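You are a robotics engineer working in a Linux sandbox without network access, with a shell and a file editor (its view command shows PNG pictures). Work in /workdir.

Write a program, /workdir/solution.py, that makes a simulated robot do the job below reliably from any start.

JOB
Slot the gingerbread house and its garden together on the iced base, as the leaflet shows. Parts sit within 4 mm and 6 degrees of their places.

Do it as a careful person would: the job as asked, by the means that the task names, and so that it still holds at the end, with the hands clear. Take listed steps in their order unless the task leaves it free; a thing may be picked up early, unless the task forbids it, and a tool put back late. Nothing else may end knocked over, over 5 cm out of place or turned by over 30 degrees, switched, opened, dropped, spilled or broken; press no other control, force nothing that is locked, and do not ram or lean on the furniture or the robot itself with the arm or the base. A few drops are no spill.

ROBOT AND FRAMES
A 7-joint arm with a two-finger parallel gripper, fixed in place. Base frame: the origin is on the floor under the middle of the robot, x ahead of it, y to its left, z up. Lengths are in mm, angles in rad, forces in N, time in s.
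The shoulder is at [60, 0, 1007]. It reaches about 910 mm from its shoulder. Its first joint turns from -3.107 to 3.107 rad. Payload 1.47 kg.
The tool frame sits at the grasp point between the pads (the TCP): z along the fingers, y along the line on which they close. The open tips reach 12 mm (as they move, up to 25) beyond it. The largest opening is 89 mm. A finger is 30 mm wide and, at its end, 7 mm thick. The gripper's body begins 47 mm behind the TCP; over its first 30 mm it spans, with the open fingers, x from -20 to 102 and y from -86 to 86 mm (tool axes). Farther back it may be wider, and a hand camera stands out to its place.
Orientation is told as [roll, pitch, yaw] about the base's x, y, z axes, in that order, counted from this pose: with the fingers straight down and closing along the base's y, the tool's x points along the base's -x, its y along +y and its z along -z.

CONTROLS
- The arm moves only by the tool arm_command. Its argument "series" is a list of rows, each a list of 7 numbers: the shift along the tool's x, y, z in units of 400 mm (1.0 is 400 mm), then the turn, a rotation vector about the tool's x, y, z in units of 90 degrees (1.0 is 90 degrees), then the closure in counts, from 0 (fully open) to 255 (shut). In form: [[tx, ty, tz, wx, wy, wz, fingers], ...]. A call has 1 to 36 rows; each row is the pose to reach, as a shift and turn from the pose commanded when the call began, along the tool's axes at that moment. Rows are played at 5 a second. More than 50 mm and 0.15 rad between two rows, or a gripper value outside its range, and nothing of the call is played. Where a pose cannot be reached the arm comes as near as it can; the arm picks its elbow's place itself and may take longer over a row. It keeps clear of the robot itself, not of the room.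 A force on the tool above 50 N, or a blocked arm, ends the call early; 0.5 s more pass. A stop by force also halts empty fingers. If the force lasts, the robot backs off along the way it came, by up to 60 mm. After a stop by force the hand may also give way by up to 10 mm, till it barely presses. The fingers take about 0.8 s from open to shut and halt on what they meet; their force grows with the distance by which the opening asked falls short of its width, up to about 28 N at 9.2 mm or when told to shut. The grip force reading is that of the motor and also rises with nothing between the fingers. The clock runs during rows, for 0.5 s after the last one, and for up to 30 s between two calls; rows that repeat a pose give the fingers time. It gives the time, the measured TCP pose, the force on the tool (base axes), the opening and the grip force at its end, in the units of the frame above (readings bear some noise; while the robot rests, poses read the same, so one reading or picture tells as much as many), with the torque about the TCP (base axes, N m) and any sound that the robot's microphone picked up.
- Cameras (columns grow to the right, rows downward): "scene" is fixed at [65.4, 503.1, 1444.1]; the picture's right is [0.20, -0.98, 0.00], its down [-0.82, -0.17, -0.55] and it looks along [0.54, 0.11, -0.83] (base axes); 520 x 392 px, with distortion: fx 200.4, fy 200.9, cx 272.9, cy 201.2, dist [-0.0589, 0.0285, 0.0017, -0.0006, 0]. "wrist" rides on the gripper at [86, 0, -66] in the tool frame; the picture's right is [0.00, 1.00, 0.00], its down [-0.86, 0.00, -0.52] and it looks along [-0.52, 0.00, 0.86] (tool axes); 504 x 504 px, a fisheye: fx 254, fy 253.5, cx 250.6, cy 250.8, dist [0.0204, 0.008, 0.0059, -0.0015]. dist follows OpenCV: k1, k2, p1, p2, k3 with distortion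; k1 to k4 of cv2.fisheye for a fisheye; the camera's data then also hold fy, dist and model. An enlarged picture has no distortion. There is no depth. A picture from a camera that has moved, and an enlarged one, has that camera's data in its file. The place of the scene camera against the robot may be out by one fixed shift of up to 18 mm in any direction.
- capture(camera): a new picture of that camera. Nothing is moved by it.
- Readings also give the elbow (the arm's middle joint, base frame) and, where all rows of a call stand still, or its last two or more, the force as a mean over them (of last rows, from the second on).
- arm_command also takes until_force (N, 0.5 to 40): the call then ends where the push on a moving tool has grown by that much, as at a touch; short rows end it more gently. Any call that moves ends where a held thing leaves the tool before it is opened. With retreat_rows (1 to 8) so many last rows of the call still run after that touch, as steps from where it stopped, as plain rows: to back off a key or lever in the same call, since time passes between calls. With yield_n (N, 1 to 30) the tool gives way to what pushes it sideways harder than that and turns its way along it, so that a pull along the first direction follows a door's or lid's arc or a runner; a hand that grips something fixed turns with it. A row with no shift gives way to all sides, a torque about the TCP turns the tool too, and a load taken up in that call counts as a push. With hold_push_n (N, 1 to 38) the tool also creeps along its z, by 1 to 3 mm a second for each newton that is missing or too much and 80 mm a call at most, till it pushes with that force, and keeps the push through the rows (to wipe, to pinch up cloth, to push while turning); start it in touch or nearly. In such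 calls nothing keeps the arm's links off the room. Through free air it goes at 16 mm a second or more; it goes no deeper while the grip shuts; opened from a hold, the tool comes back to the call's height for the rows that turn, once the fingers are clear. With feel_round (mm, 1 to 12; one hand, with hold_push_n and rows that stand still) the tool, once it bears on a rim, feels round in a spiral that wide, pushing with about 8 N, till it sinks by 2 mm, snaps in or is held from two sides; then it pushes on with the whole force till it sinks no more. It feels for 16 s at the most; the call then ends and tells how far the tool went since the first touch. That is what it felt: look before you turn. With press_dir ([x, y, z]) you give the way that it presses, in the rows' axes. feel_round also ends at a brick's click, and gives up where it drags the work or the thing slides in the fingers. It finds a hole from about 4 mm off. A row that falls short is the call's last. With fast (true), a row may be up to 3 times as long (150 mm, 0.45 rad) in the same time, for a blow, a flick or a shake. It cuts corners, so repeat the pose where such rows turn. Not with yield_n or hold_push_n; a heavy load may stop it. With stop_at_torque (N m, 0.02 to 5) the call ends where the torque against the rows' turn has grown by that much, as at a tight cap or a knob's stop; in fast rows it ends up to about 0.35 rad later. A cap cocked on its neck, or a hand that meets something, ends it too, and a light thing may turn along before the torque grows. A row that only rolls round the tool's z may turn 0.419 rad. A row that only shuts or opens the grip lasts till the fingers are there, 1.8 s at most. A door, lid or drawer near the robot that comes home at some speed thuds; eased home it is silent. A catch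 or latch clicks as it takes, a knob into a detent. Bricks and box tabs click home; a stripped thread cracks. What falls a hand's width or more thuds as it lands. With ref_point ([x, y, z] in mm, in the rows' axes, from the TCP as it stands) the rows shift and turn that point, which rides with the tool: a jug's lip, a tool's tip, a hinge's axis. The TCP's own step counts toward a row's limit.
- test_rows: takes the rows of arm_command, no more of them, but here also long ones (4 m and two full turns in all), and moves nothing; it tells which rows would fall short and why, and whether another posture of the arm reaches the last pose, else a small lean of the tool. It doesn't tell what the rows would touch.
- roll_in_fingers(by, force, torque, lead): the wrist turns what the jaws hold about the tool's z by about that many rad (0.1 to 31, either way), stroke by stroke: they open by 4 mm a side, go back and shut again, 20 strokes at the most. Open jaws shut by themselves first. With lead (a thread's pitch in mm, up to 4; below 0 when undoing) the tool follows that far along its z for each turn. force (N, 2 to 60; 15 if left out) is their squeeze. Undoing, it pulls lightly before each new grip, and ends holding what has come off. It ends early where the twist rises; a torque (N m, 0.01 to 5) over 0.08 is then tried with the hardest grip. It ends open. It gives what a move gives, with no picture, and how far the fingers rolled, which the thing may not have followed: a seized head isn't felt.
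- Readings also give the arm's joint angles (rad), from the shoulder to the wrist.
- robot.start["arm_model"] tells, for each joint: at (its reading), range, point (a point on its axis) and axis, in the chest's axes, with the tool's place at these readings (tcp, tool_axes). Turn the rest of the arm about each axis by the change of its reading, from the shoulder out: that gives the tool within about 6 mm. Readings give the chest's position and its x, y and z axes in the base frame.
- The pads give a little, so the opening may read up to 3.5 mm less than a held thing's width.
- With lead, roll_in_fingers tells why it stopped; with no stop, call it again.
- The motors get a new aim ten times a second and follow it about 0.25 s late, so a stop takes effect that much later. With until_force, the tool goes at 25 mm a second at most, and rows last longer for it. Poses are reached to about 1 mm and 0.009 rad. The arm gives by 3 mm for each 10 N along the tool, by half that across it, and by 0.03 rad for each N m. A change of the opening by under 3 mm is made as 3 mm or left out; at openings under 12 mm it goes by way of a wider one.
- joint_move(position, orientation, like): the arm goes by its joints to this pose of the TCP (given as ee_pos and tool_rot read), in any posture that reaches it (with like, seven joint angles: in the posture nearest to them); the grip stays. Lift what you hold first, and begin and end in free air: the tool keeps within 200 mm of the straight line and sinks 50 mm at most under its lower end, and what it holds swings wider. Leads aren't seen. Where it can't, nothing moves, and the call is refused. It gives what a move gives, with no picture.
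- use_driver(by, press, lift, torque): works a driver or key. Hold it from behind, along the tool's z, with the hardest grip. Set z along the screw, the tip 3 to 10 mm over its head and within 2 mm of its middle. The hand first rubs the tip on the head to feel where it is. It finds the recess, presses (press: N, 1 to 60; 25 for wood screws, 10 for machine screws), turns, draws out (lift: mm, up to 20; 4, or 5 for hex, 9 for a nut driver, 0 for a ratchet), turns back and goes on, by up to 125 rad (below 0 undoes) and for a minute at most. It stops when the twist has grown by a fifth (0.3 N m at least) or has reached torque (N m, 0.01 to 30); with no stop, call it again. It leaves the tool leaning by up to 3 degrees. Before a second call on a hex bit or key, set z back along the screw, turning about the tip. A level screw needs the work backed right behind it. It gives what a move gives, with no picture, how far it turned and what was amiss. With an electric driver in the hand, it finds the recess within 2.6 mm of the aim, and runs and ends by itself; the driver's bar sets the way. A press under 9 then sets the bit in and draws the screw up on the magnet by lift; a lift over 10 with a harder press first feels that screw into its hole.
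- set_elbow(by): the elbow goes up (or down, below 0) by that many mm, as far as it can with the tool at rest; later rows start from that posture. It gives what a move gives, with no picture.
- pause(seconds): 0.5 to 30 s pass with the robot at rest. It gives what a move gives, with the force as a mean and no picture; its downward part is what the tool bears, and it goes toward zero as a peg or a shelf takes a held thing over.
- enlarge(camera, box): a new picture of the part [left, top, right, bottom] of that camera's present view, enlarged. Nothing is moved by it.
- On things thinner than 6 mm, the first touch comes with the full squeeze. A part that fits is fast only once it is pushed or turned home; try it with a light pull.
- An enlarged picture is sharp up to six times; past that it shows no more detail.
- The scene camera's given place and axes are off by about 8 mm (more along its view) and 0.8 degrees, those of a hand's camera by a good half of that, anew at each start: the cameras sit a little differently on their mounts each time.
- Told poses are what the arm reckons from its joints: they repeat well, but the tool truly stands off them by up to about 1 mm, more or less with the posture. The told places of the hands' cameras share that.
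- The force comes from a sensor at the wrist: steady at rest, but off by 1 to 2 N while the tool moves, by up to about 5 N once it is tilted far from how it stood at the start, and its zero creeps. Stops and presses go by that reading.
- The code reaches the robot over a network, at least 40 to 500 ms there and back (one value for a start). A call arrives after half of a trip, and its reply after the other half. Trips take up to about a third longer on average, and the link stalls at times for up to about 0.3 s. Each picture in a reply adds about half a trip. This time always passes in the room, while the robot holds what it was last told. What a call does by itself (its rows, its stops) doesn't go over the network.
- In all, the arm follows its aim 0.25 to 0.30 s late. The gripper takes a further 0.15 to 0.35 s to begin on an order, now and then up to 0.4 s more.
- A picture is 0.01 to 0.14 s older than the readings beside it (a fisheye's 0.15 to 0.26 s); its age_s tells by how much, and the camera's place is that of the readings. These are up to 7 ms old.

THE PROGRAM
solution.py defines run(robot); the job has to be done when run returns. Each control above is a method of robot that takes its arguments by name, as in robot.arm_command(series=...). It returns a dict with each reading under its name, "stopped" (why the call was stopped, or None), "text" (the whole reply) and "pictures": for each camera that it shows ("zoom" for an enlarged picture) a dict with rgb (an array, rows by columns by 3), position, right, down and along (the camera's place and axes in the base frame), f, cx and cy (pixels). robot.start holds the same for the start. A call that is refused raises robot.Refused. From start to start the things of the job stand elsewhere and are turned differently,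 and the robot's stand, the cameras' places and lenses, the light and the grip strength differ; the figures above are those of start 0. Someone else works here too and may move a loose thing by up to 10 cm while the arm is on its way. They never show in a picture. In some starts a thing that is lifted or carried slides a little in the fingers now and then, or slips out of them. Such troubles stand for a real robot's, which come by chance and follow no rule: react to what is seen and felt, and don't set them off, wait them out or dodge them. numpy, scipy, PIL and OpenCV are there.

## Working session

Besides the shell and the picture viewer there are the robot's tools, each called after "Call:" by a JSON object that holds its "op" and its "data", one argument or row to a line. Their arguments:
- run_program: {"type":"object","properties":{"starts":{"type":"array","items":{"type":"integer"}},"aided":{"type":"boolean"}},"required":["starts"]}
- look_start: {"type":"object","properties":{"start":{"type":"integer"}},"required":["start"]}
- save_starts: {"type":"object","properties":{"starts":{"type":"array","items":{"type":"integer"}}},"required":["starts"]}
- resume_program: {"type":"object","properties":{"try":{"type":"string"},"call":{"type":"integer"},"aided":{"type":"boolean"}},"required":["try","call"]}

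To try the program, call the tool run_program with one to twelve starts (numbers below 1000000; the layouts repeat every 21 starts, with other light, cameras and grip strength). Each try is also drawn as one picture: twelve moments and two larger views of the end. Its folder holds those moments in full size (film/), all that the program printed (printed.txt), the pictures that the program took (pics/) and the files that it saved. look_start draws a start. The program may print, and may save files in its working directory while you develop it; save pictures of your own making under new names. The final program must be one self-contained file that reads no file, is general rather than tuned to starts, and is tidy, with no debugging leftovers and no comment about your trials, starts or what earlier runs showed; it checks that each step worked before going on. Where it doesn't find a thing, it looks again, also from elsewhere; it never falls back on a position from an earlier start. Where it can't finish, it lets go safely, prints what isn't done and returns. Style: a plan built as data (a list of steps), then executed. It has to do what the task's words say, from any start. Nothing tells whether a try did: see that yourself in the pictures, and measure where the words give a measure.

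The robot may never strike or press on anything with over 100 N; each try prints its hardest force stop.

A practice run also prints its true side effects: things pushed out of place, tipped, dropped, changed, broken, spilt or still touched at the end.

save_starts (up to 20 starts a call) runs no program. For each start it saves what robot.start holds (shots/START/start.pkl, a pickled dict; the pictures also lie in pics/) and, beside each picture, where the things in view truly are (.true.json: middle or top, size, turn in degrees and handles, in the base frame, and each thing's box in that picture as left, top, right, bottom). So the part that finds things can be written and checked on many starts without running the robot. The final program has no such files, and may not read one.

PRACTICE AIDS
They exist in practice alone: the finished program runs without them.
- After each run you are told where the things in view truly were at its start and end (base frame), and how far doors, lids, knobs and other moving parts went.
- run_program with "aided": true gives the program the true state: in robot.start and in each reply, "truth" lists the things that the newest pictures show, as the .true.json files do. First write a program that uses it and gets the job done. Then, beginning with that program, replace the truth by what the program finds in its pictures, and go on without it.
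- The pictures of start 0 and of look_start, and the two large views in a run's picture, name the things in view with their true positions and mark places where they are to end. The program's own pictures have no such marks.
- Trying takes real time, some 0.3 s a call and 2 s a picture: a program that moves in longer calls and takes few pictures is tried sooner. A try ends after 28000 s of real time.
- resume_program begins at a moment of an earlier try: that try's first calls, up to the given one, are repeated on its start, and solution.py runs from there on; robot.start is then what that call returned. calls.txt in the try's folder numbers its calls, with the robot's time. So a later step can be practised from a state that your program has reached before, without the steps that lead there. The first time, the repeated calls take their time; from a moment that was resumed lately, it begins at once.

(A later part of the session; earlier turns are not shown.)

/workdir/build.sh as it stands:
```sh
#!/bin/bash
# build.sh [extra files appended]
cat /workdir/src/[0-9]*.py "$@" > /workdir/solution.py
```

```bash
cd /workdir && ./build.sh dev/hooks.py && wc -l solution.py src/*.py && cat dev/hooks.py | head -150
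```

```text
  2847 solution.py
   119 src/00_head.py
   184 src/10_solids.py
   126 src/20_shapes.py
   122 src/30_views.py
   146 src/40_fit.py
   227 src/45_search.py
   229 src/50_arm.py
   219 src/60_plan.py
   277 src/65_grips.py
   548 src/70_scene.py
   180 src/75_insert.py
   286 src/80_build.py
  5510 total


# ---- development hooks ----
import pickle, traceback, time as _time
np.set_printoptions(precision=2, suppress=True, linewidth=200)
DEV = dict(n=0, t=0.0, truth={}, log=open('dev.log', 'w'))
def LOG(*a):
    print('%6.1f' % DEV['t'], *a, file=DEV['log'], flush=True)
def dg(s): return np.r_[s[:3], s[3:] / DEG]
def _draw(view, outlines):
    im = np.ascontiguousarray(view.picture['rgb'][..., ::-1]).copy()
    for o in outlines:
        if o.view is not view: continue
        u = view.project(carry(o.body.pose, o.points)); m = o.matched()
        for p, g in zip(u, m):
            cv2.circle(im, tuple(np.clip(np.round(p * 4), -9999, 9999).astype(int).tolist()), 4, (255, 255, 0) if g > .3 else (255, 0, 255), -1, cv2.LINE_AA, 2)
    return cv2.resize(im, (504, 504 * im.shape[0] // im.shape[1]))
_fit = Fit.__init__
def _fit2(self, views, bodies, free, scenery, reach, priors=None):
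    before = {f: f.local for f in free}; t0 = _time.process_time()
    DEV['n'] += 1
    _fit(self, views, bodies, free, scenery, reach, priors)
    ims = [_draw(v, self.outlines) for v in views[:4]]; h = max(i.shape[0] for i in ims)
    cv2.imwrite('fit%03d.jpg' % DEV['n'], np.hstack([np.pad(i, ((0, h - i.shape[0]), (0, 0), (0, 0))) for i in ims]), [1, 88])
    sup = ' '.join('%s %d/%.2f' % (b.name.replace(' ', '_'), *self.support(b)) for b in bodies if self.support(b)[0] > 0 or b in free or b.parent in free and type(b.parent) is Hold)
    LOG('  fit%03d' % DEV['n'], '%.1fs' % (_time.process_time() - t0), sup[:230])
    for f in list(free)[:3]:
        LOG('       ', getattr(f, 'name', type(f).__name__), dg(between(before[f], f.local)), ('IH %s' % dg(between(f.first, f.local))) if type(f) is Hold else '')
Fit.__init__ = _fit2
_vote = vote
def vote(views, pattern, *a, **k):
    s, T = _vote(views, pattern, *a, **k); LOG('  vote', len(views), len(pattern), '%.2f' % s, T[:2, 3], '%.0f' % (bearing(T[:, 0]) / DEG)); return s, T
_take = Arm.take
def _take2(self, reply, aim=None):
    DEV['t'] = reply['t']; DEV['reply'] = reply; _take(self, reply, aim)
    if self.stopped: LOG('  STOP', str(self.stopped)[:70], reply['ft_force'], 'w', self.opening)
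    elif aim is not None and apart(aim, self.pose)[0] > 3: LOG('  SHORT', dg(between(aim, self.pose)), self.joints, reply['text'][-150:].replace('\n', ' '))
Arm.take = _take2
_choose = choose_transfer
def choose_transfer(k, part, *a):
    t0 = _time.process_time(); tr = _choose(k, part, *a)
    LOG('  grip', None if tr is None else (tr.grip[:3, 3].round(), tr.grip[:3, 0].round(1), 'lean %.0f %.0f cost %.1f' % (lean_of(part.pose @ tr.grip) / DEG, lean_of(tr.place.goal() @ tr.grip) / DEG, tr.cost), 'w', tr.width, 'to', carry(inverse(DEV['B'].base.pose), tr.place.position).round()), '%.1fs' % (_time.process_time() - t0)); return tr
def _wrap(cls, name, after=None):
    f = getattr(cls, name)
    def g(self, *a, **k):
        r = f(self, *a, **k); after(self, a, k, r); return r
    setattr(cls, name, g)
def _held(arm):
    B = DEV['B']
    for p in B.scene.parts:
        if p.rides_on(arm.tool):
            return min((dg(between(B.base.pose @ p.step.place @ y, p.pose)) for y in p.kind.symmetries), key=lambda s: abs(s[3:]).max())
_wrap(Arm, 'follow', lambda s, a, k, r: k.get('until_force') and LOG('  guarded', r, _held(s), DEV['reply']['ft_force']))
_wrap(Arm, 'settle', lambda s, a, k, r: LOG('  settle', _held(s)))
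_wrap(Arm, 'fingers', lambda s, a, k, r: s.grip_force > 1 and s.opening > 3 and LOG('  closed', s.opening, 'F', DEV['reply']['grip_force'], 'joints', s.joints))
_wrap(Scene, 'measure_held', lambda s, a, k, r: LOG('  held', _held(s.mover.arm), 'IH', dg(between(a[0].parent.first, a[0].parent.local)).round(1), 'w', s.mover.arm.opening, _truth(a[0])))
_wrap(Scene, 'examine', lambda s, a, k, r: LOG('  examined', r, min((dg(between(s.base.pose @ a[0].step.place @ y, a[0].pose)) for y in a[0].kind.symmetries), key=lambda s: abs(s[3:]).max()).round(1), _truth(a[0])))
_wrap(Scene, 'oddities', lambda s, a, k, r: LOG('  oddities', np.round(r[:6]).tolist()))
_wrap(Scene, 'recognise', lambda s, a, k, r: LOG('  RECOGNISE', r, a[1].round(), a[0].middle.round(1), a[0].pose[2, :3], _truth(a[0])))
_wrap(Builder, 'way_up', lambda s, a, k, r: LOG('  way_up', r))
_wrap(Scene, 'find_nose', lambda s, a, k, r: LOG('  nose', r, a[0].position, a[0].pose[:3, 2], '%.1f' % (bearing(a[0].pose[:, 0]) / DEG)))
_wrap(Builder, 'drag', lambda s, a, k, r: LOG('  dragged, off goal', dg(between(a[1], a[0].pose))))
_wrap(Insertion, 'probe', lambda s, a, k, r: LOG('  PROBE', a[0], 'at', dg(s.error()), 'F', r[0], 'end %.1f' % s.far_end(*r)))
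_route = Mover.route
def _route2(self, goal):
    t0 = _time.process_time(); r = _route(self, goal)
    if len(r) > 1: LOG('  route', (r[0][:3, 3] - self.arm.pose[:3, 3]).round(), (r[-2][:3, 3] - goal[:3, 3]).round(), '%.1fs' % (_time.process_time() - t0))
    return r
Mover.route = _route2
_adv = Builder.advance
def _adv2(self, part):
    if DEV.get('cur') is not part:
        LOG('MOVE', part.name); DEV['cur'] = part
    if not part.rides_on(self.arm.tool): _dump(self)
    _adv(self, part)
    if self.sits(part): LOG('DONE', part.name, min((dg(between(self.base.pose @ part.step.place @ y, part.pose)) for y in part.kind.symmetries), key=lambda s: abs(s[3:]).max()), 'rounds', part.rounds)
Builder.advance = _adv2
_wrap(Insertion, 'sound', lambda s, a, k, r: LOG('  SOUNDED', r, 'IH', dg(between(s.hold.first, s.hold.local)).round(1)))
_wrap(Insertion, 'feel_down', lambda s, a, k, r: a[2][1] == 5 and LOG('  felt', r, '%.1f' % s.level()))
_wrap(Mover, 'untangle', lambda s, a, k, r: LOG('  UNTANGLED', s.arm.joints))
_wrap(Scene, 'misfits', lambda s, a, k, r: LOG('  misfits', a[0].name, [p.name for p in r]))
_wrap(Builder, 'inspect', lambda s, a, k, r: LOG('  inspected', a[0].name, s.sits(a[0])))
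_wrap(Planner, 'slide', lambda s, a, k, r: LOG('  SLIDE plan', r and (dg(between(a[0].pose, r.place.pose)).round(), 'lean %.0f' % (lean_of(a[0].pose @ r.grip) / DEG))))
_wrap(Builder, 'slide', lambda s, a, k, r: LOG('  SLID, off goal', dg(between(a[1].place.pose, a[0].pose)).round(1)))
_wrap(Arm, 'send', lambda s, a, k, r: k.get('hold_push_n') and LOG('  pushed', r, len(a[0]), s.pose[:3, 3], s.wrench[0]))
_trouble = Trouble.__init__
def _trouble2(self, *a):
    LOG('TROUBLE', *a); _trouble(self, *a)
Trouble.__init__ = _trouble2
_init = Builder.__init__
def _init2(self, robot): DEV['B'] = self; _init(self, robot)
Builder.__init__ = _init2
_run = run
def run(robot):
    try: _run(robot)
    except Exception as e:
        LOG(traceback.format_exc()); print('EXC', repr(e))
_elbow = Arm.raise_elbow
def _elbow2(self):
    q, t = self.joints, DEV['t']; _elbow(self); LOG('  elbow', q, self.joints, '%.1fs' % (DEV['t'] - t))
Arm.raise_elbow = _elbow2
_wrap(Arm, 'jump', lambda s, a, k, r: LOG('  jump', r, s.joints))
def pack(v): return dict(pic=v.picture, cam='wrist' if v.camera is DEV['B'].scene.eyes.cameras['wrist'] else 'scene', carrier=v.carrier.local, hand=v.hand.local, w=round(DEV['B'].arm.opening))
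DEV['looks'] = []
def _look_after(s, a, k, v):
    B = DEV['B']
    DEV['looks'].append(dict(cam=a[0], carrier=v.carrier.local, hand=v.hand.local, w=round(s.arm.opening), t=DEV['t'], fit=DEV['n'] + 1, camlocal=v.camera.local, gains=v.camera.gains,
                             bodies=[(b.name, b.pose, getattr(b.parent, 'name', None if b.parent is None else 'held')) for b in B.scene.bodies]))
    pickle.dump(DEV['looks'], open('looks.pkl', 'wb'))
_wrap(Eyes, 'look', _look_after)

def _truth(p):
    """the true middle in the part's believed frame, and true yaw and tilt"""
    c = carry(p.pose, p.shape.centre); key = p.name.split()[-1]
    ts = [x for x in DEV['truth'] if key in x['name'] and np.linalg.norm(np.array(x['centre']) - c) < 30]
    if not ts: return ''
    x = min(ts, key=lambda x: np.linalg.norm(np.array(x['centre']) - c))
    return 'TRUE %s yaw %.1f tilt %s' % (carry(inverse(p.pose), x['centre']).round(1) - p.shape.centre.round(1), (x['yaw'] - bearing(p.pose[:, 0]) / DEG + 90) % 180 - 90, x['tilt'])
class _Spy:
    def __init__(s, r): s.r = r
    def note(s, x): DEV['truth'] = x.get('truth', []) + [t for t in DEV['truth'] if DEV.get('tt') == DEV['t']]; DEV['tt'] = DEV['t']; return x
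    def capture(s, **k): return s.note(s.r.capture(**k))
    def enlarge(s, **k): return s.note(s.r.enlarge(**k))
_wrap(Eyes, '__init__', lambda s, a, k, r: setattr(s, 'robot', _Spy(s.robot)))
_wrap(Scene, 'measure', lambda s, a, k, r: LOG('  measured', r, _truth(a[0])))

# ---- resuming ----
DEV['calls'] = 0; DEV['states'] = []
class _Robot:
    def __init__(s, r):
        s._r, s.start, s.Refused = r, dict(r.start), r.Refused
        if 'STATE' in globals():
            s.start.update(STATE['start']); DEV['calls'] = STATE['call']
            s.start['pictures'] = {k: s.capture(camera=k)['pictures'][k] for k in ('scene', 'wrist')}
    def __getattr__(s, name):
        f = getattr(s._r, name)
        def g(**k):
            DEV['calls'] += 1; r = f(**k)
            if 'sound' in r['text'].lower() or 'hear' in r['text'].lower(): LOG('  SOUND', [l for l in r['text'].split('\n') if 'sound' in l.lower() or 'hear' in l.lower()])
            return r
        return g
_run2 = run
def run(robot): _run2(_Robot(robot))
def _dump(B):
    s = B.arm.robot.start
    DEV['states'].append(dict(t=DEV['t'], call=DEV['calls'], start={k: s[k] for k in ('arm_model', 'chest axes', 'chest position')},
        cams={k: (c.local, c.gains) for k, c in B.scene.eyes.cameras.items()},
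        bodies=[(b.name, b.pose, getattr(b.parent, 'name', None)) for b in B.scene.bodies]))
    pickle.dump(DEV['states'], open('states.pkl', 'wb'))
def _restore(self):
```

Call:
{"op": "run_program", "data": {
  "starts": [69,72,64,70,73,66,65,71],
  "aided": true
}}

```text
start 69: the program ran to its end; ended at 2303 s after 760 calls; force stops 0; side effects: none; picture: runs/040_start69/film.png
truly, at the start (base frame, mm): iced house base middle [473.0, 120.0, 750.0], turned 180.0 degrees; gingerbread side wall middle [635.0, 463.0, 780.0], turned -93.0 degrees; gingerbread gable middle [695.0, 460.0, 803.0], turned -93.0 degrees; dark tree half middle [577.0, 500.0, 782.0], turned -93.0 degrees; light tree half middle [570.0, 366.0, 787.0], turned -93.0 degrees; gingerbread fence middle [515.0, 469.0, 767.0], turned -93.0 degrees; gingerbread roof panel middle [519.0, -117.0, 772.0], turned -94.0 degrees; candy cane middle [408.0, -87.0, 782.0], turned -94.0 degrees; gingerbread side wall middle [628.0, 331.0, 780.0], turned -93.0 degrees; gingerbread gable middle [688.0, 328.0, 803.0], turned -93.0 degrees; dark tree half middle [574.0, 434.0, 782.0], turned -93.0 degrees; light tree half middle [566.0, 300.0, 787.0], turned -93.0 degrees; gingerbread fence middle [508.0, 338.0, 767.0], turned -93.0 degrees; gingerbread roof panel middle [510.0, -245.0, 772.0], turned -94.0 degrees; candy cane middle [404.0, -147.0, 782.0], turned -94.0 degrees; chocolate door middle [457.0, 407.0, 773.0], turned -93.0 degrees
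truly, at the end (base frame, mm): iced house base middle [473.0, 120.0, 750.0], turned 180.0 degrees; gingerbread side wall middle [428.0, 80.0, 783.0], turned 90.0 degrees; gingerbread gable middle [473.0, 120.0, 806.0], turned 0.0 degrees; dark tree half middle [577.0, 500.0, 782.0], turned -93.0 degrees; light tree half middle [570.0, 366.0, 787.0], turned -93.0 degrees; gingerbread fence middle [515.0, 469.0, 767.0], turned -93.0 degrees; gingerbread roof panel middle [516.0, 80.0, 840.0], turned 180.0 degrees; candy cane middle [408.0, -87.0, 782.0], turned -94.0 degrees; gingerbread side wall middle [518.0, 80.0, 783.0], turned 90.0 degrees; gingerbread gable middle [473.0, 40.0, 806.0], turned 0.0 degrees; dark tree half middle [574.0, 434.0, 782.0], turned -93.0 degrees; light tree half middle [566.0, 300.0, 787.0], turned -93.0 degrees; gingerbread fence middle [508.0, 338.0, 767.0], turned -93.0 degrees; gingerbread roof panel middle [422.0, 79.0, 841.0], turned 8.0 degrees; candy cane middle [404.0, -147.0, 782.0], turned -94.0 degrees; chocolate door middle [473.0, 132.0, 776.0], turned -180.0 degrees
TIME UP

start 72: the program ran to its end; ended at 2304 s after 790 calls; force stops 0; side effects: gh roof1 on the floor; picture: runs/040_start72/film.png
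truly, at the start (base frame, mm): iced house base middle [378.0, 401.0, 750.0], turned -145.0 degrees; gingerbread side wall middle [191.0, 764.0, 780.0], turned -65.0 degrees; gingerbread gable middle [246.0, 789.0, 803.0], turned -65.0 degrees; dark tree half middle [122.0, 770.0, 782.0], turned -65.0 degrees; light tree half middle [178.0, 648.0, 787.0], turned -65.0 degrees; gingerbread fence middle [82.0, 714.0, 767.0], turned -65.0 degrees; gingerbread roof panel middle [606.0, 294.0, 772.0], turned -45.0 degrees; candy cane middle [510.0, 230.0, 782.0], turned -45.0 degrees; gingerbread side wall middle [246.0, 644.0, 780.0], turned -65.0 degrees; gingerbread gable middle [301.0, 669.0, 803.0], turned -65.0 degrees; dark tree half middle [150.0, 710.0, 782.0], turned -65.0 degrees; light tree half middle [206.0, 588.0, 787.0], turned -65.0 degrees; gingerbread fence middle [137.0, 594.0, 767.0], turned -65.0 degrees; gingerbread roof panel middle [696.0, 203.0, 772.0], turned -45.0 degrees; candy cane middle [553.0, 187.0, 782.0], turned -45.0 degrees; chocolate door middle [60.0, 631.0, 773.0], turned -65.0 degrees
truly, at the end (base frame, mm): iced house base middle [378.0, 401.0, 750.0], turned -145.0 degrees; gingerbread side wall middle [364.0, 342.0, 783.0], turned -55.0 degrees; gingerbread gable middle [378.0, 400.0, 806.0], turned 35.0 degrees; dark tree half middle [123.0, 770.0, 782.0], turned -65.0 degrees; light tree half middle [178.0, 648.0, 787.0], turned -65.0 degrees; gingerbread fence middle [82.0, 714.0, 767.0], turned -65.0 degrees; gingerbread roof panel middle [437.0, 392.0, 840.0], turned -144.0 degrees; candy cane middle [510.0, 230.0, 782.0], turned -45.0 degrees; gingerbread side wall middle [438.0, 394.0, 783.0], turned -55.0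 degrees; gingerbread gable middle [424.0, 335.0, 806.0], turned 35.0 degrees; dark tree half middle [150.0, 710.0, 782.0], turned -65.0 degrees; light tree half middle [206.0, 588.0, 787.0], turned -65.0 degrees; gingerbread fence middle [137.0, 594.0, 767.0], turned -65.0 degrees; candy cane middle [553.0, 187.0, 782.0], turned -45.0 degrees; chocolate door middle [371.0, 411.0, 776.0], turned -144.0 degrees; sugar snowman middle [509.0, 409.0, 781.0], turned -145.0 degrees
TIME UP

start 64: the program ran to its end; ended at 1497 s after 710 calls; force stops 0; side effects: none; picture: runs/040_start64/film.png
truly, at the start (base frame, mm): iced house base middle [456.0, 467.0, 750.0], turned -39.0 degrees; gingerbread side wall middle [180.0, 752.0, 780.0], turned -38.0 degrees; gingerbread gable middle [216.0, 800.0, 803.0], turned -38.0 degrees; dark tree half middle [116.0, 725.0, 782.0], turned -38.0 degrees; light tree half middle [222.0, 644.0, 787.0], turned -38.0 degrees; gingerbread fence middle [106.0, 657.0, 767.0], turned -38.0 degrees; gingerbread roof panel middle [639.0, 290.0, 772.0], turned -43.0 degrees; candy cane middle [546.0, 221.0, 782.0], turned -43.0 degrees; gingerbread side wall middle [284.0, 672.0, 780.0], turned -38.0 degrees; gingerbread gable middle [321.0, 719.0, 803.0], turned -38.0 degrees; dark tree half middle [168.0, 685.0, 782.0], turned -38.0 degrees; light tree half middle [274.0, 603.0, 787.0], turned -38.0 degrees; gingerbread fence middle [211.0, 577.0, 767.0], turned -38.0 degrees; gingerbread roof panel middle [733.0, 203.0, 772.0], turned -43.0 degrees; candy cane middle [590.0, 181.0, 782.0], turned -43.0 degrees; chocolate door middle [125.0, 573.0, 773.0], turned -38.0 degrees
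truly, at the end (base frame, mm): iced house base middle [456.0, 467.0, 750.0], turned -39.0 degrees; gingerbread side wall middle [517.0, 469.0, 783.0], turned -130.0 degrees; gingerbread gable middle [456.0, 467.0, 806.0], turned -40.0 degrees; dark tree half middle [513.0, 376.0, 785.0], turned -39.0 degrees; light tree half middle [356.0, 505.0, 790.0], turned 51.0 degrees; gingerbread fence middle [457.0, 345.0, 770.0], turned -39.0 degrees; gingerbread roof panel middle [449.0, 526.0, 840.0], turned -40.0 degrees; candy cane middle [384.0, 450.0, 784.0], turned 141.0 degrees; gingerbread side wall middle [447.0, 526.0, 783.0], turned -130.0 degrees; gingerbread gable middle [507.0, 529.0, 806.0], turned 140.0 degrees; dark tree half middle [355.0, 505.0, 785.0], turned -39.0 degrees; light tree half middle [513.0, 375.0, 790.0], turned 51.0 degrees; gingerbread fence middle [336.0, 444.0, 770.0], turned 141.0 degrees; gingerbread roof panel middle [515.0, 470.0, 840.0], turned -40.0 degrees; candy cane middle [455.0, 394.0, 784.0], turned -39.0 degrees; chocolate door middle [448.0, 458.0, 776.0], turned -39.0 degrees
The house and its garden are built.

start 70: the program ran to its end; ended at 1432 s after 726 calls; force stops 0; side effects: none; picture: runs/040_start70/film.png
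truly, at the start (base frame, mm): iced house base middle [448.0, 396.0, 750.0], turned -40.0 degrees; gingerbread side wall middle [159.0, 724.0, 780.0], turned -21.0 degrees; gingerbread gable middle [180.0, 780.0, 803.0], turned -21.0 degrees; dark tree half middle [106.0, 680.0, 782.0], turned -21.0 degrees; light tree half middle [232.0, 633.0, 787.0], turned -21.0 degrees; gingerbread fence middle [117.0, 612.0, 767.0], turned -21.0 degrees; gingerbread roof panel middle [694.0, 230.0, 772.0], turned -48.0 degrees; candy cane middle [595.0, 170.0, 782.0], turned -48.0 degrees; gingerbread side wall middle [283.0, 677.0, 780.0], turned -21.0 degrees; gingerbread gable middle [304.0, 734.0, 803.0], turned -21.0 degrees; dark tree half middle [168.0, 656.0, 782.0], turned -21.0 degrees; light tree half middle [293.0, 609.0, 787.0], turned -21.0 degrees; gingerbread fence middle [240.0, 565.0, 767.0], turned -21.0 degrees; gingerbread roof panel middle [780.0, 134.0, 772.0], turned -48.0 degrees; candy cane middle [635.0, 126.0, 782.0], turned -48.0 degrees; chocolate door middle [159.0, 537.0, 773.0], turned -21.0 degrees
truly, at the end (base frame, mm): iced house base middle [448.0, 396.0, 750.0], turned -40.0 degrees; gingerbread side wall middle [508.0, 398.0, 783.0], turned -130.0 degrees; gingerbread gable middle [448.0, 396.0, 806.0], turned -40.0 degrees; dark tree half middle [504.0, 304.0, 785.0], turned 140.0 degrees; light tree half middle [348.0, 435.0, 790.0], turned 50.0 degrees; gingerbread fence middle [447.0, 274.0, 770.0], turned -40.0 degrees; gingerbread roof panel middle [440.0, 455.0, 840.0], turned 140.0 degrees; candy cane middle [376.0, 380.0, 784.0], turned 141.0 degrees; gingerbread side wall middle [439.0, 455.0, 783.0], turned 50.0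 degrees; gingerbread gable middle [499.0, 457.0, 806.0], turned -40.0 degrees; dark tree half middle [348.0, 435.0, 785.0], turned -40.0 degrees; light tree half middle [504.0, 303.0, 790.0], turned 50.0 degrees; gingerbread fence middle [328.0, 374.0, 770.0], turned 140.0 degrees; gingerbread roof panel middle [507.0, 399.0, 840.0], turned -40.0 degrees; candy cane middle [447.0, 323.0, 784.0], turned -40.0 degrees; chocolate door middle [441.0, 387.0, 776.0], turned -39.0 degrees
The house and its garden are built.

start 73: the program ran to its end; ended at 1812 s after 799 calls; force stops 0; side effects: none; picture: runs/040_start73/film.png
truly, at the start (base frame, mm): iced house base middle [448.0, 327.0, 750.0], turned -45.0 degrees; gingerbread side wall middle [199.0, 680.0, 780.0], turned -22.0 degrees; gingerbread gable middle [222.0, 736.0, 803.0], turned -22.0 degrees; dark tree half middle [146.0, 637.0, 782.0], turned -22.0 degrees; light tree half middle [270.0, 587.0, 787.0], turned -22.0 degrees; gingerbread fence middle [155.0, 568.0, 767.0], turned -22.0 degrees; gingerbread roof panel middle [652.0, 189.0, 772.0], turned -43.0 degrees; candy cane middle [559.0, 121.0, 782.0], turned -43.0 degrees; gingerbread side wall middle [322.0, 631.0, 780.0], turned -22.0 degrees; gingerbread gable middle [344.0, 687.0, 803.0], turned -22.0 degrees; dark tree half middle [207.0, 612.0, 782.0], turned -22.0 degrees; light tree half middle [331.0, 563.0, 787.0], turned -22.0 degrees; gingerbread fence middle [278.0, 519.0, 767.0], turned -22.0 degrees; gingerbread roof panel middle [746.0, 102.0, 772.0], turned -43.0 degrees; candy cane middle [603.0, 80.0, 782.0], turned -43.0 degrees; chocolate door middle [196.0, 493.0, 773.0], turned -22.0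 degrees
truly, at the end (base frame, mm): iced house base middle [448.0, 327.0, 750.0], turned -45.0 degrees; gingerbread side wall middle [508.0, 324.0, 783.0], turned 45.0 degrees; gingerbread gable middle [448.0, 328.0, 806.0], turned 135.0 degrees; dark tree half middle [495.0, 231.0, 785.0], turned 135.0 degrees; light tree half middle [352.0, 375.0, 790.0], turned 45.0 degrees; gingerbread fence middle [437.0, 206.0, 770.0], turned -45.0 degrees; gingerbread roof panel middle [445.0, 386.0, 840.0], turned 135.0 degrees; candy cane middle [386.0, 307.0, 773.0], turned 46.0 degrees; gingerbread side wall middle [444.0, 387.0, 783.0], turned -135.0 degrees; gingerbread gable middle [504.0, 384.0, 806.0], turned -45.0 degrees; dark tree half middle [351.0, 375.0, 785.0], turned -45.0 degrees; light tree half middle [495.0, 231.0, 790.0], turned 45.0 degrees; gingerbread fence middle [326.0, 315.0, 770.0], turned -45.0 degrees; gingerbread roof panel middle [507.0, 325.0, 840.0], turned 135.0 degrees; candy cane middle [440.0, 256.0, 784.0], turned -43.0 degrees; chocolate door middle [439.0, 319.0, 776.0], turned -45.0 degrees
FAILED left candy cane
Not in place: left candy cane.

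start 66: the program ran to its end; ended at 1420 s after 612 calls; force stops 0; side effects: none; picture: runs/040_start66/film.png
truly, at the start (base frame, mm): iced house base middle [429.0, 365.0, 750.0], turned -51.0 degrees; gingerbread side wall middle [227.0, 728.0, 780.0], turned -42.0 degrees; gingerbread gable middle [267.0, 773.0, 803.0], turned -42.0 degrees; dark tree half middle [162.0, 706.0, 782.0], turned -42.0 degrees; light tree half middle [261.0, 617.0, 787.0], turned -42.0 degrees; gingerbread fence middle [147.0, 639.0, 767.0], turned -42.0 degrees; gingerbread roof panel middle [668.0, 253.0, 772.0], turned -43.0 degrees; candy cane middle [575.0, 185.0, 782.0], turned -43.0 degrees; gingerbread side wall middle [325.0, 640.0, 780.0], turned -42.0 degrees; gingerbread gable middle [365.0, 684.0, 803.0], turned -42.0 degrees; dark tree half middle [211.0, 662.0, 782.0], turned -42.0 degrees; light tree half middle [310.0, 573.0, 787.0], turned -42.0 degrees; gingerbread fence middle [245.0, 551.0, 767.0], turned -42.0 degrees; gingerbread roof panel middle [762.0, 166.0, 772.0], turned -43.0 degrees; candy cane middle [619.0, 144.0, 782.0], turned -43.0 degrees; chocolate door middle [159.0, 554.0, 773.0], turned -42.0 degrees
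truly, at the end (base frame, mm): iced house base middle [429.0, 365.0, 750.0], turned -51.0 degrees; gingerbread side wall middle [489.0, 355.0, 783.0], turned 39.0 degrees; gingerbread gable middle [429.0, 365.0, 806.0], turned 129.0 degrees; dark tree half middle [466.0, 263.0, 785.0], turned -50.0 degrees; light tree half middle [338.0, 422.0, 790.0], turned 39.0 degrees; gingerbread fence middle [405.0, 245.0, 770.0], turned 129.0 degrees; gingerbread roof panel middle [433.0, 424.0, 840.0], turned 129.0 degrees; candy cane middle [356.0, 364.0, 784.0], turned 131.0 degrees; gingerbread side wall middle [431.0, 425.0, 783.0], turned -141.0 degrees; gingerbread gable middle [491.0, 416.0, 806.0], turned -51.0 degrees; dark tree half middle [338.0, 423.0, 785.0], turned -51.0 degrees; light tree half middle [467.0, 264.0, 790.0], turned 39.0 degrees; gingerbread fence middle [307.0, 366.0, 770.0], turned 129.0 degrees; gingerbread roof panel middle [487.0, 356.0, 840.0], turned -51.0 degrees; candy cane middle [412.0, 293.0, 784.0], turned -50.0 degrees; chocolate door middle [420.0, 357.0, 776.0], turned 129.0 degrees
The house and its garden are built.

start 65: the program ran to its end; ended at 1527 s after 640 calls; force stops 0; side effects: none; picture: runs/040_start65/film.png
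truly, at the start (base frame, mm): iced house base middle [410.0, 432.0, 750.0], turned 137.0 degrees; gingerbread side wall middle [157.0, 773.0, 780.0], turned -48.0 degrees; gingerbread gable middle [202.0, 814.0, 803.0], turned -48.0 degrees; dark tree half middle [90.0, 758.0, 782.0], turned -48.0 degrees; light tree half middle [180.0, 659.0, 787.0], turned -48.0 degrees; gingerbread fence middle [68.0, 693.0, 767.0], turned -48.0 degrees; gingerbread roof panel middle [605.0, 274.0, 772.0], turned -45.0 degrees; candy cane middle [510.0, 209.0, 782.0], turned -45.0 degrees; gingerbread side wall middle [246.0, 675.0, 780.0], turned -48.0 degrees; gingerbread gable middle [290.0, 716.0, 803.0], turned -48.0 degrees; dark tree half middle [134.0, 709.0, 782.0], turned -48.0 degrees; light tree half middle [224.0, 610.0, 787.0], turned -48.0 degrees; gingerbread fence middle [157.0, 595.0, 767.0], turned -48.0 degrees; gingerbread roof panel middle [696.0, 184.0, 772.0], turned -45.0 degrees; candy cane middle [552.0, 167.0, 782.0], turned -45.0 degrees; chocolate door middle [72.0, 607.0, 773.0], turned -48.0 degrees
truly, at the end (base frame, mm): iced house base middle [410.0, 432.0, 750.0], turned 137.0 degrees; gingerbread side wall middle [350.0, 433.0, 783.0], turned 48.0 degrees; gingerbread gable middle [410.0, 433.0, 806.0], turned 137.0 degrees; dark tree half middle [359.0, 527.0, 785.0], turned 137.0 degrees; light tree half middle [509.0, 389.0, 790.0], turned -133.0 degrees; gingerbread fence middle [417.0, 555.0, 770.0], turned 137.0 degrees; gingerbread roof panel middle [416.0, 374.0, 840.0], turned 138.0 degrees; candy cane middle [482.0, 443.0, 784.0], turned -43.0 degrees; gingerbread gable middle [356.0, 373.0, 806.0], turned 138.0 degrees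; dark tree half middle [509.0, 388.0, 785.0], turned 137.0 degrees; light tree half middle [360.0, 527.0, 790.0], turned 47.0 degrees; gingerbread fence middle [532.0, 448.0, 770.0], turned -43.0 degrees; gingerbread roof panel middle [351.0, 433.0, 840.0], turned 138.0 degrees; candy cane middle [417.0, 506.0, 784.0], turned 138.0 degrees; chocolate door middle [419.0, 441.0, 776.0], turned 137.0 degrees; sugar snowman middle [445.0, 306.0, 781.0], turned 137.0 degrees
The house and its garden are built.

start 71: the program ran to its end; ended at 1208 s after 584 calls; force stops 0; side effects: none; picture: runs/040_start71/film.png
truly, at the start (base frame, mm): iced house base middle [530.0, 199.0, 750.0], turned -53.0 degrees; gingerbread side wall middle [385.0, 606.0, 780.0], turned -57.0 degrees; gingerbread gable middle [435.0, 639.0, 803.0], turned -57.0 degrees; dark tree half middle [316.0, 602.0, 782.0], turned -57.0 degrees; light tree half middle [389.0, 490.0, 787.0], turned -57.0 degrees; gingerbread fence middle [284.0, 541.0, 767.0], turned -57.0 degrees; gingerbread roof panel middle [752.0, 79.0, 772.0], turned -45.0 degrees; candy cane middle [657.0, 15.0, 782.0], turned -45.0 degrees; gingerbread side wall middle [457.0, 495.0, 780.0], turned -57.0 degrees; gingerbread gable middle [507.0, 528.0, 803.0], turned -57.0 degrees; dark tree half middle [352.0, 547.0, 782.0], turned -57.0 degrees; light tree half middle [425.0, 434.0, 787.0], turned -57.0 degrees; gingerbread fence middle [356.0, 430.0, 767.0], turned -57.0 degrees; gingerbread roof panel middle [843.0, -11.0, 772.0], turned -45.0 degrees; candy cane middle [699.0, -27.0, 782.0], turned -45.0 degrees; chocolate door middle [274.0, 455.0, 773.0], turned -57.0 degrees
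truly, at the end (base frame, mm): iced house base middle [530.0, 199.0, 750.0], turned -53.0 degrees; gingerbread side wall middle [590.0, 188.0, 783.0], turned 37.0 degrees; gingerbread gable middle [530.0, 199.0, 806.0], turned -53.0 degrees; dark tree half middle [565.0, 97.0, 785.0], turned 127.0 degrees; light tree half middle [440.0, 259.0, 790.0], turned 37.0 degrees; gingerbread fence middle [503.0, 80.0, 770.0], turned -52.0 degrees; gingerbread roof panel middle [536.0, 258.0, 840.0], turned -53.0 degrees; candy cane middle [457.0, 200.0, 784.0], turned 127.0 degrees; gingerbread side wall middle [535.0, 259.0, 783.0], turned 38.0 degrees; gingerbread gable middle [594.0, 247.0, 806.0], turned 127.0 degrees; dark tree half middle [441.0, 259.0, 785.0], turned -53.0 degrees; light tree half middle [565.0, 97.0, 790.0], turned 37.0 degrees; gingerbread fence middle [408.0, 203.0, 770.0], turned -53.0 degrees; gingerbread roof panel middle [589.0, 189.0, 840.0], turned -53.0 degrees; candy cane middle [512.0, 129.0, 784.0], turned -53.0 degrees; chocolate door middle [521.0, 192.0, 776.0], turned -53.0 degrees
The house and its garden are built.
```

```bash
cd /workdir && cat dev/log.sh dev/sec.sh && dev/log.sh 040_start69 "MOVE|DONE|TROUBLE|grip|STOP|UNTANG|RECOG|SLID" 170 90
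```

```text
#!/bin/bash
# log.sh run [pattern] [width]
grep -v '^ *[0-9.]* \{8\}' /workdir/runs/$1/dev.log | grep -v 'grip None' | grep -E "${2:-MOVE|DONE|TROUBLE|STOP|SHORT|Error|examined|nose|dragged|line }" | cut -c1-${3:-150} | head -${4:-120}
#!/bin/bash
# sec.sh run "part regex" pattern width max : the log of the steps that match
awk -v p="$2" '/ MOVE /{on=($0 ~ p)} /INSPECT/{on=("INSPECT" ~ p)} on' /workdir/runs/$1/dev.log | grep -v '^ *[0-9.]* \{8\}' | grep -v 'grip None' | grep -E "${3:-.}" | sed -E 's/np.float64//; s/np\.//g; s/array//g; s/ +/ /g; s/stopped in row//; s/the force on the tool changed by as much as was ask/force/' | cut -c1-${4:-150} | head -${5:-80}
 156.2   RECOGNISE (np.True_, np.True_) [ 546. -384.  768.] [ 543.4 -369.6  769.3] [ 0.01 -0.01  1.  ] 
 178.2 MOVE left side wall
 178.2   grip (array([22.,  0., 66.]), array([-1. ,  0. ,  0.2]), 'lean 10 10 cost 2.5', 'w', np.float64(6.0), 'to', array([-45.,  40.,  -9.])) 2.0s
 239.9   STOP stopped in row 10: the force on the tool changed by as much as was ask [-0.1, -0.4, 1.0] w 5.5
 247.9 DONE left side wall [ 0.  0.  0. -0.  0. -0.] rounds 1
 247.9 MOVE right side wall
 247.9   grip (array([19.,  0., 62.]), array([-0.9,  0. ,  0.3]), 'lean 20 20 cost 2.6', 'w', np.float64(6.0), 'to', array([45., 40., -9.])) 1.0s
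 300.5   STOP stopped in row 10: the force on the tool changed by as much as was ask [0.0, -0.1, 0.5] w 5.5
 312.0 DONE right side wall [ 0.  0.  0. -0.  0. -0.] rounds 1
 312.0 MOVE door
 312.0   grip (array([ 0.,  0., 42.]), array([-1.,  0.,  0.]), 'lean 0 0 cost 0.5', 'w', np.float64(6.0), 'to', array([  0., -12.,  -9.])) 1.6s
 337.1   STOP stopped in row 6: the held thing left the tool; the commanded pose is  [-0.4, -0.1, 0.3] w 0.0
 337.1 TROUBLE the arm didn't get through
 377.9   RECOGNISE (np.True_, np.True_) [459. 399. 768.] [465.4 396.3 782.9] [0.03 0.03 1.  ] TRUE [ 0.5 -1.3  1.2] yaw -2.9 tilt 0
 403.8   grip (array([ 0.,  0., 42.]), array([-1.,  0.,  0.]), 'lean 0 0 cost 0.5', 'w', np.float64(6.0), 'to', array([  0., -12.,  -9.])) 0.2s
 448.9   STOP stopped in row 6: the force on the tool changed by as much as was aske [1.9, 1.1, -0.9] w 6.0
 457.0 DONE door [ 0.  0.  0. -0. -0. -0.] rounds 3
 457.0 MOVE back gable
 457.0   grip (array([ 2.,  0., 66.]), array([ 1. ,  0. , -0.2]), 'lean 10 10 cost 0.4', 'w', np.float64(6.0), 'to', array([ 0., 80., -9.])) 0.6s
 514.4   STOP stopped in row 10: the force on the tool changed by as much as was ask [0.3, 0.1, 0.7] w 5.5
 522.3 DONE back gable [-0.  0.  0. -0. -0. -0.] rounds 1
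 522.3 MOVE front gable
 522.3   grip (array([ 3.,  0., 93.]), array([ 0.8,  0. , -0.6]), 'lean 40 40 cost 3.7', 'w', np.float64(6.0), 'to', array([ 0.,  0., -9.])) 0.8s
 562.5   STOP stopped in row 30: the force on the tool changed by as much as was ask [0.2, -0.2, 0.0] w 5.5
 598.7   STOP stopped in row 8: the force on the tool changed by as much as was aske [0.2, -0.1, 0.3] w 5.5
 606.8 DONE front gable [ 0.  0.  0.  0. -0.  0.] rounds 1
 606.8 MOVE snowman
 606.8   grip (array([ 0.,  0., 51.]), array([0.5, 0.9, 0. ]), 'lean 0 0 cost 4.8', 'w', np.float64(22.6), 'to', array([-112.,   70.,   -9.])) 5.7s
 662.1   STOP stopped in row 9: the force on the tool changed by as much as was aske [0.3, 0.1, 0.4] w 22.8
 684.0 DONE snowman [ 0. -0.  0. -0.  0. -0.] rounds 1
 684.0 MOVE left roof panel
 684.0   grip (array([ 0., -5., 33.]), array([0., 1., 0.]), 'lean 0 40 cost 8.1', 'w', np.float64(18.0), 'to', array([-36.,  40.,  70.])) 2.7s
 709.4   STOP stopped in row 10: the held thing left the tool; the commanded pose is [0.1, -0.5, 0.0] w 14.7
 709.4 TROUBLE the arm didn't get through
 755.7   RECOGNISE (np.True_, np.True_) [528. -75. 768.] [528.1 -31.8 772.2] [ 0.01 -0.01  1.  ] TRUE [-0.8  0.8  0.8] yaw 0.0 tilt 0
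 839.3   grip (array([ 0.,  0., 33.]), array([ 0., -1.,  0.]), 'lean 0 40 cost 8.0', 'w', np.float64(18.0), 'to', array([-36.,  40.,  70.])) 0.2s
 887.3   STOP stopped in row 6: the force on the tool changed by as much as was aske [0.1, -0.1, 0.6] w 17.2
 920.9   grip (array([ 0.,  0., 33.]), array([ 0., -1.,  0.]), 'lean 42 40 cost 11.5', 'w', np.float64(18.0), 'to', array([-36.,  40.,  70.])) 0.2s
 977.0   STOP stopped in row 10: the force on the tool changed by as much as was ask [0.2, -0.4, -0.3] w 17.2
 984.7 DONE left roof panel [ 0.04  1.12 -1.72  0.34  1.5  -0.04] rounds 4
 984.7 MOVE right roof panel
 984.7   grip (array([ 7.,  2., 37.]), array([ 0.7,  0.2, -0.6]), 'lean 40 10 cost 19.0', 'w', np.float64(18.0), 'to', array([36., 40., 70.])) 0.2s
1085.7   STOP stopped in row 5: the force on the tool changed by as much as was aske [-0.5, 0.5, 0.9] w 16.8
1125.0   STOP stopped in row 5: the force on the tool changed by as much as was aske [0.3, -0.5, -0.8] w 16.8
1138.8   STOP stopped in row 17: the force on the tool changed by as much as was ask [0.2, -0.2, 0.7] w 16.8
1146.6   grip (array([ 0.,  7., 37.]), array([ 0. ,  0.8, -0.6]), 'lean 40 54 cost 18.7', 'w', np.float64(18.0), 'to', array([36., 40., 70.])) 0.2s
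1195.4   STOP stopped in row 6: the force on the tool changed by as much as was aske [0.1, 0.0, -0.3] w 17.2
1204.2 TROUBLE the right roof panel isn't where it was put
1227.3   grip (array([11., -0., 35.]), array([ 0.6, -0. , -0.8]), 'lean 8 10 cost 17.5', 'w', np.float64(18.0), 'to', array([36., 40., 70.])) 0.2s
1304.0   STOP stopped in row 3: the force on the tool changed by as much as was aske [0.0, -0.3, 0.3] w 17.2
1311.3 TROUBLE the right roof panel isn't where it was put
1364.1   RECOGNISE (np.True_, np.False_) [429.  80. 768.] [445.8 103.6 822.6] [-0.44 -0.76 -0.48] 
1390.9   RECOGNISE (np.True_, np.False_) [446. 104. 823.] [445.8 103.6 822.6] [-0.44 -0.76 -0.48] 
1418.9   RECOGNISE (np.True_, np.False_) [446. 104. 823.] [428.   94.1 766.5] [ 0.24  0.1  -0.97] 
1467.8   RECOGNISE (np.True_, np.False_) [473. 120. 768.] [444.3  92.2 819.8] [-0.28 -0.82 -0.5 ] 
1499.0   RECOGNISE (np.True_, np.False_) [444.  92. 820.] [432.4 100.8 781.5] [-0.04 -0.5  -0.86] 
1529.7   RECOGNISE (np.True_, np.False_) [432. 101. 781.] [436.6  88.4 798.9] [-0.19 -0.34  0.92] 
1562.9   RECOGNISE (np.False_, np.False_) [ 447. -175.  768.] [436.6  88.4 798.9] [-0.19 -0.34  0.92] 
1604.6   RECOGNISE (np.False_, np.False_) [576. 400. 768.] [436.6  88.4 798.9] [-0.19 -0.34  0.92] 
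1639.1   RECOGNISE (np.False_, np.False_) [ 290. -504.  768.] [436.6  88.4 798.9] [-0.19 -0.34  0.92] 
1666.1   RECOGNISE (np.True_, np.False_) [ 706. -528.  768.] [ 749.5 -508.7  805.1] [-0.77 -0.63  0.01] 
1689.3   RECOGNISE (np.True_, np.False_) [ 750. -509.  805.] [ 761.  -550.2  802.1] [ 0.26  0.96 -0.01] 
1717.7   RECOGNISE (np.True_, np.False_) [ 761. -550.  802.] [ 781.2 -603.3  808.4] [0.42 0.3  0.86] 
1757.5   RECOGNISE (np.True_, np.False_) [322. 760. 768.] [431.5 869.7 775.5] [-0.42  0.53 -0.74] 
1779.8   RECOGNISE (np.True_, np.False_) [432. 870. 776.] [567.5 906.  818.7] [-0.23 -0.19  0.96] 
1800.4   RECOGNISE (np.True_, np.False_) [568. 906. 819.] [ 586.1 1020.9  786.4] [-0.17 -0.23  0.96] 
1846.0   RECOGNISE (np.False_, np.False_) [ 710. -624.  768.] [ 586.1 1020.9  786.4] [-0.17 -0.23  0.96] 
1898.2   RECOGNISE (np.True_, np.False_) [473. 120. 768.] [422.1  86.  815.4] [ 0.66 -0.17 -0.73] TRUE [ 17.8   2.5 -19.6] yaw 19.4 tilt 42
1923.4   RECOGNISE (np.True_, np.True_) [422.  86. 815.] [421.9  80.5 840.4] [ 0.68 -0.    0.74] TRUE [ 0.3 -1.5  0.5] yaw -0.0 tilt 42
2012.7   grip (array([11., -0., 35.]), array([ 0.6, -0. , -0.8]), 'lean 7 10 cost 17.5', 'w', np.float64(18.0), 'to', array([36., 40., 70.])) 0.2s
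2033.9   STOP stopped in row 9: the held thing left the tool; the commanded pose is  [0.3, -0.2, 0.1] w 14.5
2033.9 TROUBLE the right roof panel didn't come up
2053.0   RECOGNISE (np.True_, np.False_) [422.  80. 768.] [447.5  56.8 837.6] [-0.5  -0.82  0.28] 
2082.7   RECOGNISE (np.True_, np.False_) [448.  57. 838.] [429.7  66.5 820.5] [-0.43 -0.58  0.69] TRUE [  2.9 -10.7  22.6] yaw -87.1 tilt 42
2108.6   RECOGNISE (np.True_, np.False_) [430.  67. 820.] [387.1  81.1 801.8] [ 0.92 -0.17  0.34] 
2152.5   RECOGNISE (np.True_, np.False_) [473. 121. 768.] [441.6  98.7 817.2] [-0.15 -0.84 -0.51] 
2185.3   RECOGNISE (np.True_, np.False_) [442.  99. 817.] [432.9 104.2 805.8] [-0.2  -0.71 -0.67] 
2219.6   RECOGNISE (np.True_, np.False_) [433. 104. 806.] [409.7  72.3 815.9] [ 0.17  0.92 -0.35] TRUE [ 9.4 26.9  3.7] yaw -88.9 tilt 42
2247.7   RECOGNISE (np.False_, np.False_) [ 446. -176.  768.] [409.7  72.3 815.9] [ 0.17  0.92 -0.35] TRUE [ 9.4 26.9  3.7] yaw -88.9 tilt 42
2276.6   RECOGNISE (np.False_, np.False_) [576. 400. 768.] [409.7  72.3 815.9] [ 0.17  0.92 -0.35] TRUE [ 9.4 26.9  3.7] yaw -88.9 tilt 42
```

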